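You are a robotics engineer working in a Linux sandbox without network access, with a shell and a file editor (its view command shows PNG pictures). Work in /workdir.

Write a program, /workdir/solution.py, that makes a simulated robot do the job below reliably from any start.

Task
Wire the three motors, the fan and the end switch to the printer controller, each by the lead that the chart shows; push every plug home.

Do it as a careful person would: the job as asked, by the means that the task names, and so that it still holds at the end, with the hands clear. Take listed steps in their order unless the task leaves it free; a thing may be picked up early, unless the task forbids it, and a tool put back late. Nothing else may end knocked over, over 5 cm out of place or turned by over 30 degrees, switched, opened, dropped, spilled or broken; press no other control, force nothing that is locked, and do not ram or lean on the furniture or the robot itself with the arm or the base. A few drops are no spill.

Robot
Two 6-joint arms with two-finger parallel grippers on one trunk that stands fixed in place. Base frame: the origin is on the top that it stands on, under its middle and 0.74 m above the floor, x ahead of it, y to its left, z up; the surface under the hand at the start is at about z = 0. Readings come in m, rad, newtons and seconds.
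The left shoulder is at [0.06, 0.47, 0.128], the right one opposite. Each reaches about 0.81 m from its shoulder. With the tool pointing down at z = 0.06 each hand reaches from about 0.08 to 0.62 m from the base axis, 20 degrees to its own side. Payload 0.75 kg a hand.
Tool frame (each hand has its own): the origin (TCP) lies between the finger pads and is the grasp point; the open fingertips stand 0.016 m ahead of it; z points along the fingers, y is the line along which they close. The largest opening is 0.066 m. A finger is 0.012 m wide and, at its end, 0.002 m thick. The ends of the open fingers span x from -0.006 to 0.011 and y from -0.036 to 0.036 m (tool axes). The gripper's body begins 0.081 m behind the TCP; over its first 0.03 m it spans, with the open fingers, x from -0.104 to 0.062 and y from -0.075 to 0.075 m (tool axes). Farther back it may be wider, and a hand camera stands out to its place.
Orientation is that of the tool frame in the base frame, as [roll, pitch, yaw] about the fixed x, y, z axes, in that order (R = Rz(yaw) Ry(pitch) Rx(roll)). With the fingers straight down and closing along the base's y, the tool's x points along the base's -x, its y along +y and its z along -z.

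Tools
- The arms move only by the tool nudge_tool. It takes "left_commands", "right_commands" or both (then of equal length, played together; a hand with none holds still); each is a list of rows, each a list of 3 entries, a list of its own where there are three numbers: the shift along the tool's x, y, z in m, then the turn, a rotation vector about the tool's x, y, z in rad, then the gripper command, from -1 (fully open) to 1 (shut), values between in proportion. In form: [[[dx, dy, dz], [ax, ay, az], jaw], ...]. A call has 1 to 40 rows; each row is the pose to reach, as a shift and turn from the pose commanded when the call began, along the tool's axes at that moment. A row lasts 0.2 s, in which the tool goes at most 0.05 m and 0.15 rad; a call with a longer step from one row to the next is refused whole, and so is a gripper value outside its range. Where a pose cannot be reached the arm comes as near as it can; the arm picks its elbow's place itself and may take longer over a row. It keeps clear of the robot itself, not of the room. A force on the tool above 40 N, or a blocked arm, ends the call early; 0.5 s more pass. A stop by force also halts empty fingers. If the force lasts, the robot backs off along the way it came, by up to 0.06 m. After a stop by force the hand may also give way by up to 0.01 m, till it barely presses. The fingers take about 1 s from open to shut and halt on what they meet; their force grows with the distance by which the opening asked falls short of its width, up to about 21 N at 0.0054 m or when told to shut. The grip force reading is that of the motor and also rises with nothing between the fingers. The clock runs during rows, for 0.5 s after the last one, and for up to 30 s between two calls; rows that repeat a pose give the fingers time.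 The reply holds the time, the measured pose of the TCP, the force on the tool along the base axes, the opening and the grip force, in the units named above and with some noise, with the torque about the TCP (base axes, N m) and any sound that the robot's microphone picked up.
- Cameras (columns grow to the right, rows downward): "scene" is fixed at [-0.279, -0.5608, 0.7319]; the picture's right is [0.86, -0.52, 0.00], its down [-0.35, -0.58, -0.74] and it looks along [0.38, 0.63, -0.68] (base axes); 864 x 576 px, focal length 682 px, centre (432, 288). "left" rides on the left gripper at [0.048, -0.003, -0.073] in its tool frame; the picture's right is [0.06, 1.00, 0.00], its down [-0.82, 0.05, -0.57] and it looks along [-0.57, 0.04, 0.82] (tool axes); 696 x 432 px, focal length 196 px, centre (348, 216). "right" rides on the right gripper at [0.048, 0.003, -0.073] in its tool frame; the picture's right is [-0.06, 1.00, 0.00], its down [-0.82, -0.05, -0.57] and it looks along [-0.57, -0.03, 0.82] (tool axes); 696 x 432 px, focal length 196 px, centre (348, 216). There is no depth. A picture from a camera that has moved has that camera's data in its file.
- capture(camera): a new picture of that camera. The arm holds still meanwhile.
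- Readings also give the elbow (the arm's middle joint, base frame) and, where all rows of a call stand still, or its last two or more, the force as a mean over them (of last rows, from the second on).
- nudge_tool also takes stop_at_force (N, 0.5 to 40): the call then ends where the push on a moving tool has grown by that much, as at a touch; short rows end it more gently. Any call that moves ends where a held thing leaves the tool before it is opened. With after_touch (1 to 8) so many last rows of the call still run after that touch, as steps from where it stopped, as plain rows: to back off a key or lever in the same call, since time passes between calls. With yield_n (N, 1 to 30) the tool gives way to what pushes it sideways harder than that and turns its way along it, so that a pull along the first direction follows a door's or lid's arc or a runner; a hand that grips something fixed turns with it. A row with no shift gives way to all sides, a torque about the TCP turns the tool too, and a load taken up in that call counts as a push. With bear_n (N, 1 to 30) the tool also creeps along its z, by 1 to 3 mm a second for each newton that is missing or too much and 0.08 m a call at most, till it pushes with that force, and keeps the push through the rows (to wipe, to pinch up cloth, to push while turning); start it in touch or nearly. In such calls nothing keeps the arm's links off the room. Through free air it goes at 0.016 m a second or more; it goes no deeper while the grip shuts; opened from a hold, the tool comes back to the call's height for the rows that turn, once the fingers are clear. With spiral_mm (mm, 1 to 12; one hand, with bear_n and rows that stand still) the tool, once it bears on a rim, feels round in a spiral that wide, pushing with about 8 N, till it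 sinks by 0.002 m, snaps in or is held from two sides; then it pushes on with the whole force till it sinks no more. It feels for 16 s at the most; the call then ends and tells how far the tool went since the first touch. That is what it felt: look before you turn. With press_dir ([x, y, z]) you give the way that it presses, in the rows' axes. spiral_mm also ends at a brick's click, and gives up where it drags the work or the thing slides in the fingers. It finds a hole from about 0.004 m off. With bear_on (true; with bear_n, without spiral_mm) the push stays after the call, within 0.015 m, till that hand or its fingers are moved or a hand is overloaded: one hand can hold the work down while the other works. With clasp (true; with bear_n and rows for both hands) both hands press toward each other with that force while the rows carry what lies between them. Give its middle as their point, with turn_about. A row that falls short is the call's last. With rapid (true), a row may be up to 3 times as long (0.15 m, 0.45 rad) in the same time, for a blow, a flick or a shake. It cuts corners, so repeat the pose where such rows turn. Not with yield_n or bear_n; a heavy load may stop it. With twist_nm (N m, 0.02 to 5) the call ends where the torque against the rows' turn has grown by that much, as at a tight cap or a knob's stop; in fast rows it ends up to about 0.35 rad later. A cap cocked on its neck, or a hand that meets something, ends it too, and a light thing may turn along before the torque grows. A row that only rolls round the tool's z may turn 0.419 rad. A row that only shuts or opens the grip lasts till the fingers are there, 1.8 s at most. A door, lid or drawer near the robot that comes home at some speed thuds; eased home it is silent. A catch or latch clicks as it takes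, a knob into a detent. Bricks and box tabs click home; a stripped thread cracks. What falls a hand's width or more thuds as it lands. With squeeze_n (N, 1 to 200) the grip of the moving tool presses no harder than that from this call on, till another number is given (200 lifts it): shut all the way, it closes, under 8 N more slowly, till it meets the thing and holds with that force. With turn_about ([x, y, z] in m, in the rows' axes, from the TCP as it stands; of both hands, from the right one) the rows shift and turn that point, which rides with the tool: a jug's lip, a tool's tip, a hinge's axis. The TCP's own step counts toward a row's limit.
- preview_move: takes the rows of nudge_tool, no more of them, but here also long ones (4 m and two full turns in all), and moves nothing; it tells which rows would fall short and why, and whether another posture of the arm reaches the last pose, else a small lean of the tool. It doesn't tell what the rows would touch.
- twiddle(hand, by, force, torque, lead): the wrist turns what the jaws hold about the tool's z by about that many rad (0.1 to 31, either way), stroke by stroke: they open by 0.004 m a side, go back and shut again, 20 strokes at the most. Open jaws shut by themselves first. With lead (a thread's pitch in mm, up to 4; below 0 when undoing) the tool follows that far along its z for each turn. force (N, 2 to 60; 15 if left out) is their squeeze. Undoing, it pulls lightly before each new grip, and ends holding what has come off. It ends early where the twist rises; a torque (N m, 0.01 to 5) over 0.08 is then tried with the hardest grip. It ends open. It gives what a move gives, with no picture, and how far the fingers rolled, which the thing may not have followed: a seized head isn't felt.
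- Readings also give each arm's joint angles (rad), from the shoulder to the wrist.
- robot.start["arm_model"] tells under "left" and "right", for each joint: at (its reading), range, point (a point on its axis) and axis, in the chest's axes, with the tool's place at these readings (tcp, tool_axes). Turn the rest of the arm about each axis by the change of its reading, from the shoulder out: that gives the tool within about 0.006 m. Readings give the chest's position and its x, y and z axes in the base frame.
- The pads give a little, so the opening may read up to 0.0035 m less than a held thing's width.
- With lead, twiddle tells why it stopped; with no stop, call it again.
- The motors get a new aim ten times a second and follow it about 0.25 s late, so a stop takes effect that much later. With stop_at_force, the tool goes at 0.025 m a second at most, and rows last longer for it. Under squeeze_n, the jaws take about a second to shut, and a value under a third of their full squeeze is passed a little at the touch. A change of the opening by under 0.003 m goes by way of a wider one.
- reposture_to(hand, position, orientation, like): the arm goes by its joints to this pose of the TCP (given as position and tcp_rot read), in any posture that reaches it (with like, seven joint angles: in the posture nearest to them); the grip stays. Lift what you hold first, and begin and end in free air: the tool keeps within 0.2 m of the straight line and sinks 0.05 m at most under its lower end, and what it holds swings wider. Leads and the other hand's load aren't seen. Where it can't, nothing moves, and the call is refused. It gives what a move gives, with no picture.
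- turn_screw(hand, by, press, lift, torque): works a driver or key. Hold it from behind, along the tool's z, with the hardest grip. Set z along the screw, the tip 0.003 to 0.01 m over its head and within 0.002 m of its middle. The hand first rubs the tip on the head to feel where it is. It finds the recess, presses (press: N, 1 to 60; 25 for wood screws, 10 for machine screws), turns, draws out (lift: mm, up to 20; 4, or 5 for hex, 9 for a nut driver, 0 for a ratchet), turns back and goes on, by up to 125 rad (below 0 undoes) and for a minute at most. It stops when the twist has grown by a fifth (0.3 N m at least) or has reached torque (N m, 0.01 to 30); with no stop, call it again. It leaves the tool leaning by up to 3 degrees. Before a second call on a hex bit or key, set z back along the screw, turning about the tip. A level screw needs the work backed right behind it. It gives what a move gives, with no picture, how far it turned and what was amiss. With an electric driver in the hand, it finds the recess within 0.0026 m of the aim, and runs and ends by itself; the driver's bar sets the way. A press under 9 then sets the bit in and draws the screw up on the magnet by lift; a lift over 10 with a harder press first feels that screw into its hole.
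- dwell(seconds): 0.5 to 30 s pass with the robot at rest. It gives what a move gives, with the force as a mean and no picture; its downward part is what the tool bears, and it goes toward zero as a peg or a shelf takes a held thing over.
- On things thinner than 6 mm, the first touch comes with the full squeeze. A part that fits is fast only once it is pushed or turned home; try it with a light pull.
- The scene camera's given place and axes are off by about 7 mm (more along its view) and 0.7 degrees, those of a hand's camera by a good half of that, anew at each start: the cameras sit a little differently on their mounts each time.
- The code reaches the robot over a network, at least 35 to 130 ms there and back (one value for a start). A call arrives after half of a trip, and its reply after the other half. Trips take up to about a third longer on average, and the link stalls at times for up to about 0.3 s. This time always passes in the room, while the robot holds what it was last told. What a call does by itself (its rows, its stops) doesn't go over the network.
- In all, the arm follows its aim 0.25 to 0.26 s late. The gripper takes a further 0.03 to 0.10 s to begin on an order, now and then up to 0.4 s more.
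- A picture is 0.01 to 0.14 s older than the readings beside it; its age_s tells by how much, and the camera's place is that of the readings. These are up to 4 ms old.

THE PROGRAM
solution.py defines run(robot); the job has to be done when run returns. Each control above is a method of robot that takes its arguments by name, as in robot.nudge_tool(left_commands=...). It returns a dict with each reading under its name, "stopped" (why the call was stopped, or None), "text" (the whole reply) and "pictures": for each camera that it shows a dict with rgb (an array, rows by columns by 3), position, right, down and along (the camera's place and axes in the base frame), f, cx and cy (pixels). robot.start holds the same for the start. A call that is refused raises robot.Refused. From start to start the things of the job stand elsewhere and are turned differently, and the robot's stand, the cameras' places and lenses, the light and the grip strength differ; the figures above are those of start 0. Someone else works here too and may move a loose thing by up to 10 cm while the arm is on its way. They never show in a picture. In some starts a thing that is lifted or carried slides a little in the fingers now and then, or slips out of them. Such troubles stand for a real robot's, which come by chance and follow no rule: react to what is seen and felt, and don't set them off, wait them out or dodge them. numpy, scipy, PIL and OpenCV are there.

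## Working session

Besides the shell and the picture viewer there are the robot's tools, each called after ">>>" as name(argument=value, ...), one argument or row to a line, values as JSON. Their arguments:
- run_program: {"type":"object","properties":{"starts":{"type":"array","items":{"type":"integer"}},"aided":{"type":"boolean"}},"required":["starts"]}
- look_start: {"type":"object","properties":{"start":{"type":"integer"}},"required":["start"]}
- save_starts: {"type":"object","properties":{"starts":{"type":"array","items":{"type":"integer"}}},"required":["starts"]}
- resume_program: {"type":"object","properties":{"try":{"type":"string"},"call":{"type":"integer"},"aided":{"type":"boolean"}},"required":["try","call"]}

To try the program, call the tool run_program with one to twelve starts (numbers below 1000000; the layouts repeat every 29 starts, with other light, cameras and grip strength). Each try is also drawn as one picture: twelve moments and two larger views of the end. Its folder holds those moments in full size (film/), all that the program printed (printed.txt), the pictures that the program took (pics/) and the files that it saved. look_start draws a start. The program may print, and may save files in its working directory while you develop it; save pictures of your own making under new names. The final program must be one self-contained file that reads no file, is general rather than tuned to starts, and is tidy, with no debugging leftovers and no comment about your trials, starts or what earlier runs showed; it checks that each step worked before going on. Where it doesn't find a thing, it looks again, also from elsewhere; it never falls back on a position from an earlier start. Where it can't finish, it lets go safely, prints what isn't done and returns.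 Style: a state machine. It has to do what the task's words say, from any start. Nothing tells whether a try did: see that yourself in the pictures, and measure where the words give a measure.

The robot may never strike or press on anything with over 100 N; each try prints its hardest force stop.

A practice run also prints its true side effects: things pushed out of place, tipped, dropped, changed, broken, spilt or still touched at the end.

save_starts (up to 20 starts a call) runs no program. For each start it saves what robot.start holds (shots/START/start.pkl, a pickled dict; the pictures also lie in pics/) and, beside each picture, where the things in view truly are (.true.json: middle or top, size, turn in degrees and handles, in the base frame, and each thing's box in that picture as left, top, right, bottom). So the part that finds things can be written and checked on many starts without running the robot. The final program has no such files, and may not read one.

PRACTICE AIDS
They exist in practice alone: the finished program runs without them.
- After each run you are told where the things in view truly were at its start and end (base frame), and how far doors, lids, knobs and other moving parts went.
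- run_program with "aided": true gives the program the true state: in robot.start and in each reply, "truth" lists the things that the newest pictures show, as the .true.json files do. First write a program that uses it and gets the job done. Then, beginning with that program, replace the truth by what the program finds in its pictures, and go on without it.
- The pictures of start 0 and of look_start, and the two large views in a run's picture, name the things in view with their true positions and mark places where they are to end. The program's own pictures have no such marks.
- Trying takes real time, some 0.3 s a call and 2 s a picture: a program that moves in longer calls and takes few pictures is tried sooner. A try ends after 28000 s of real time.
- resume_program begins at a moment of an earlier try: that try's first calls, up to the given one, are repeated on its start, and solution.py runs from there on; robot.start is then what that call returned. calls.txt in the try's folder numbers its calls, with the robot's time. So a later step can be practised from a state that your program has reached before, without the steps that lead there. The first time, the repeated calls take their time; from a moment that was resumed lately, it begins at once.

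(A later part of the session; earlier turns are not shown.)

View /workdir/v/end_a.png

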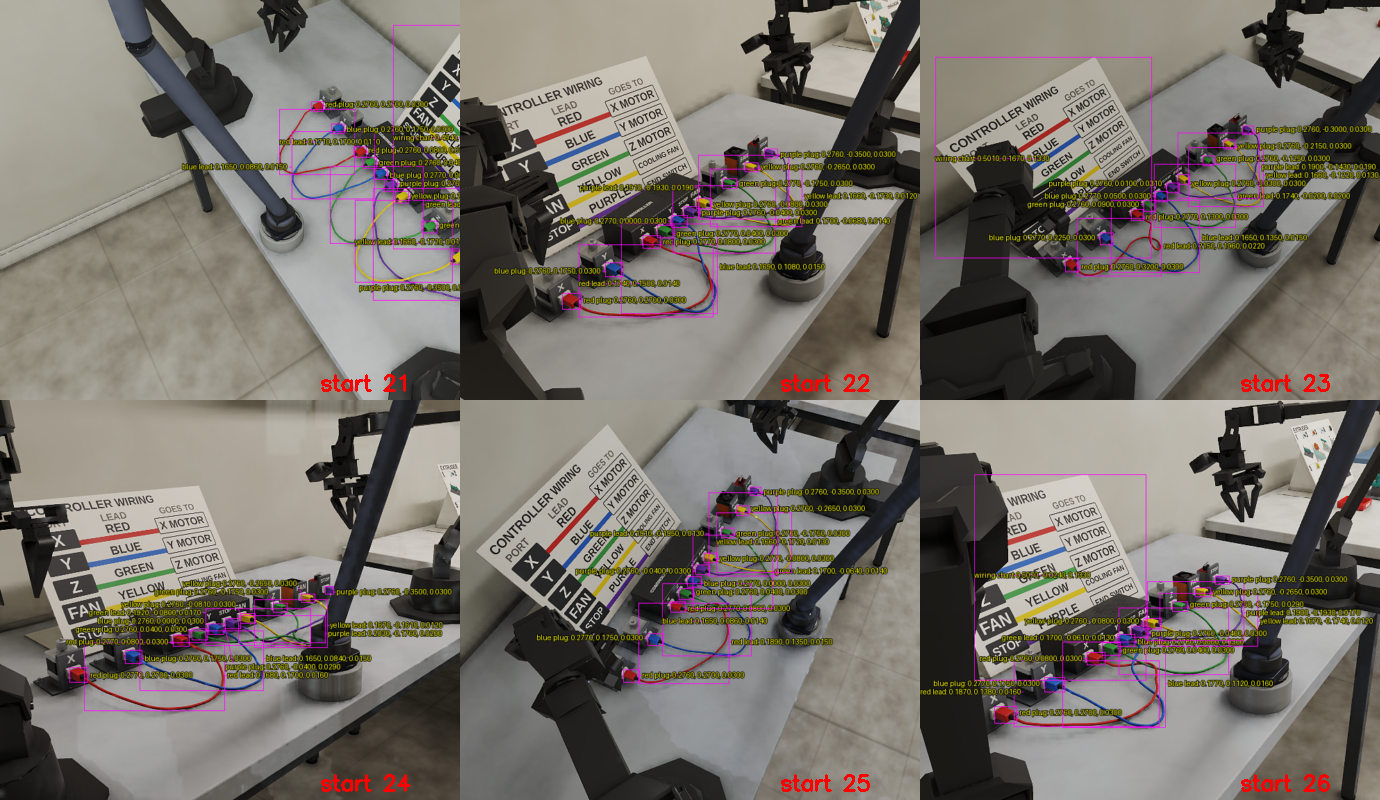

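View /workdir/v/end_b.png

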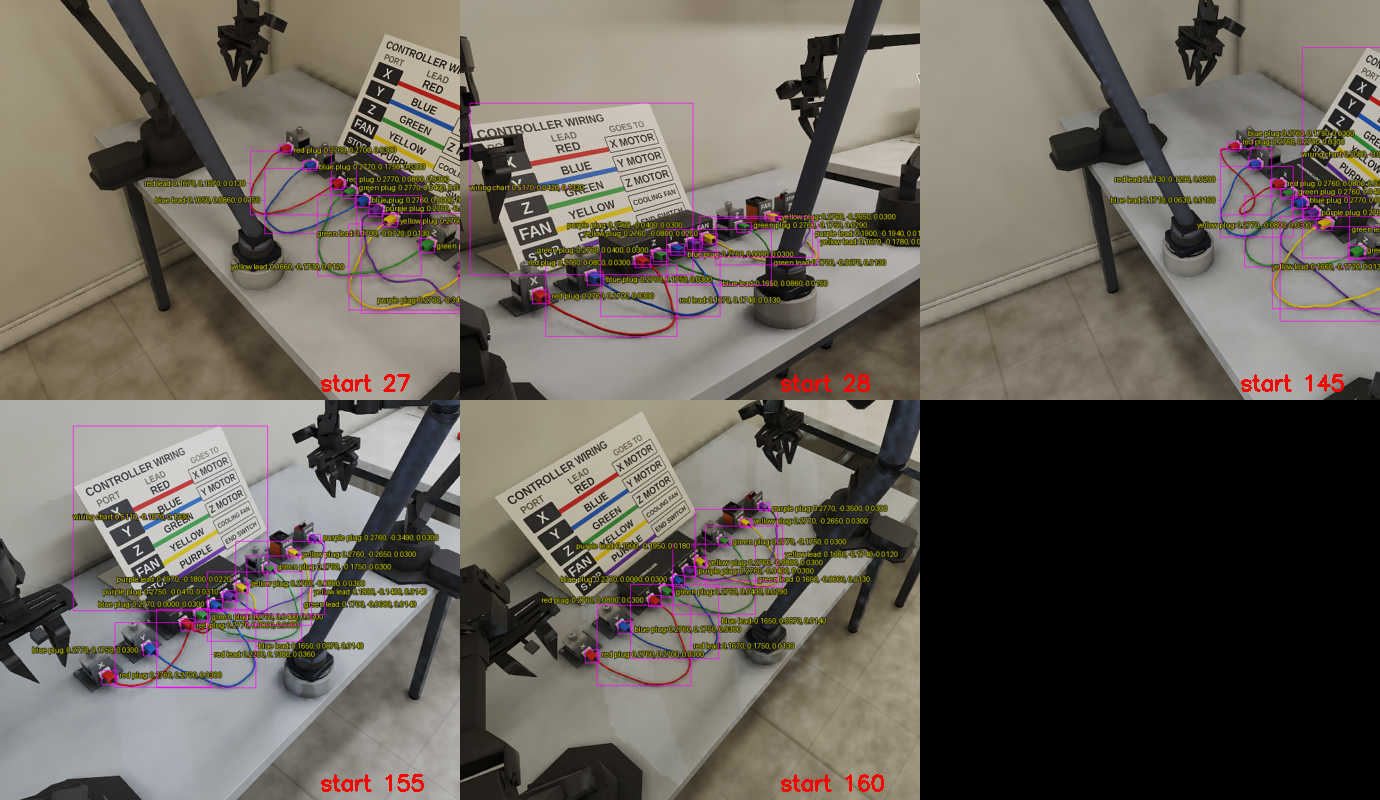

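```bash
cd /workdir; python - <<'E'
import cv2,numpy as np
cv2.imwrite('v/end_c.png',np.hstack([cv2.imread(f'runs/027_start{s}/film.png')[600:1000,:640] for s in (21,145)]))
E
md5sum solution.py
```

```text
316ce06eb88e55ed66a95291b0a35ede  solution.py
```

View /workdir/v/end_c.png

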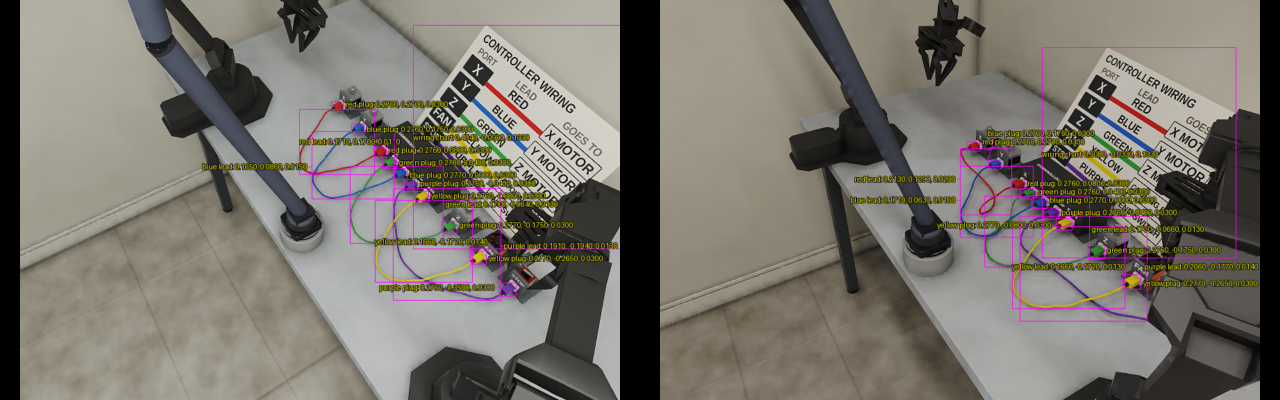

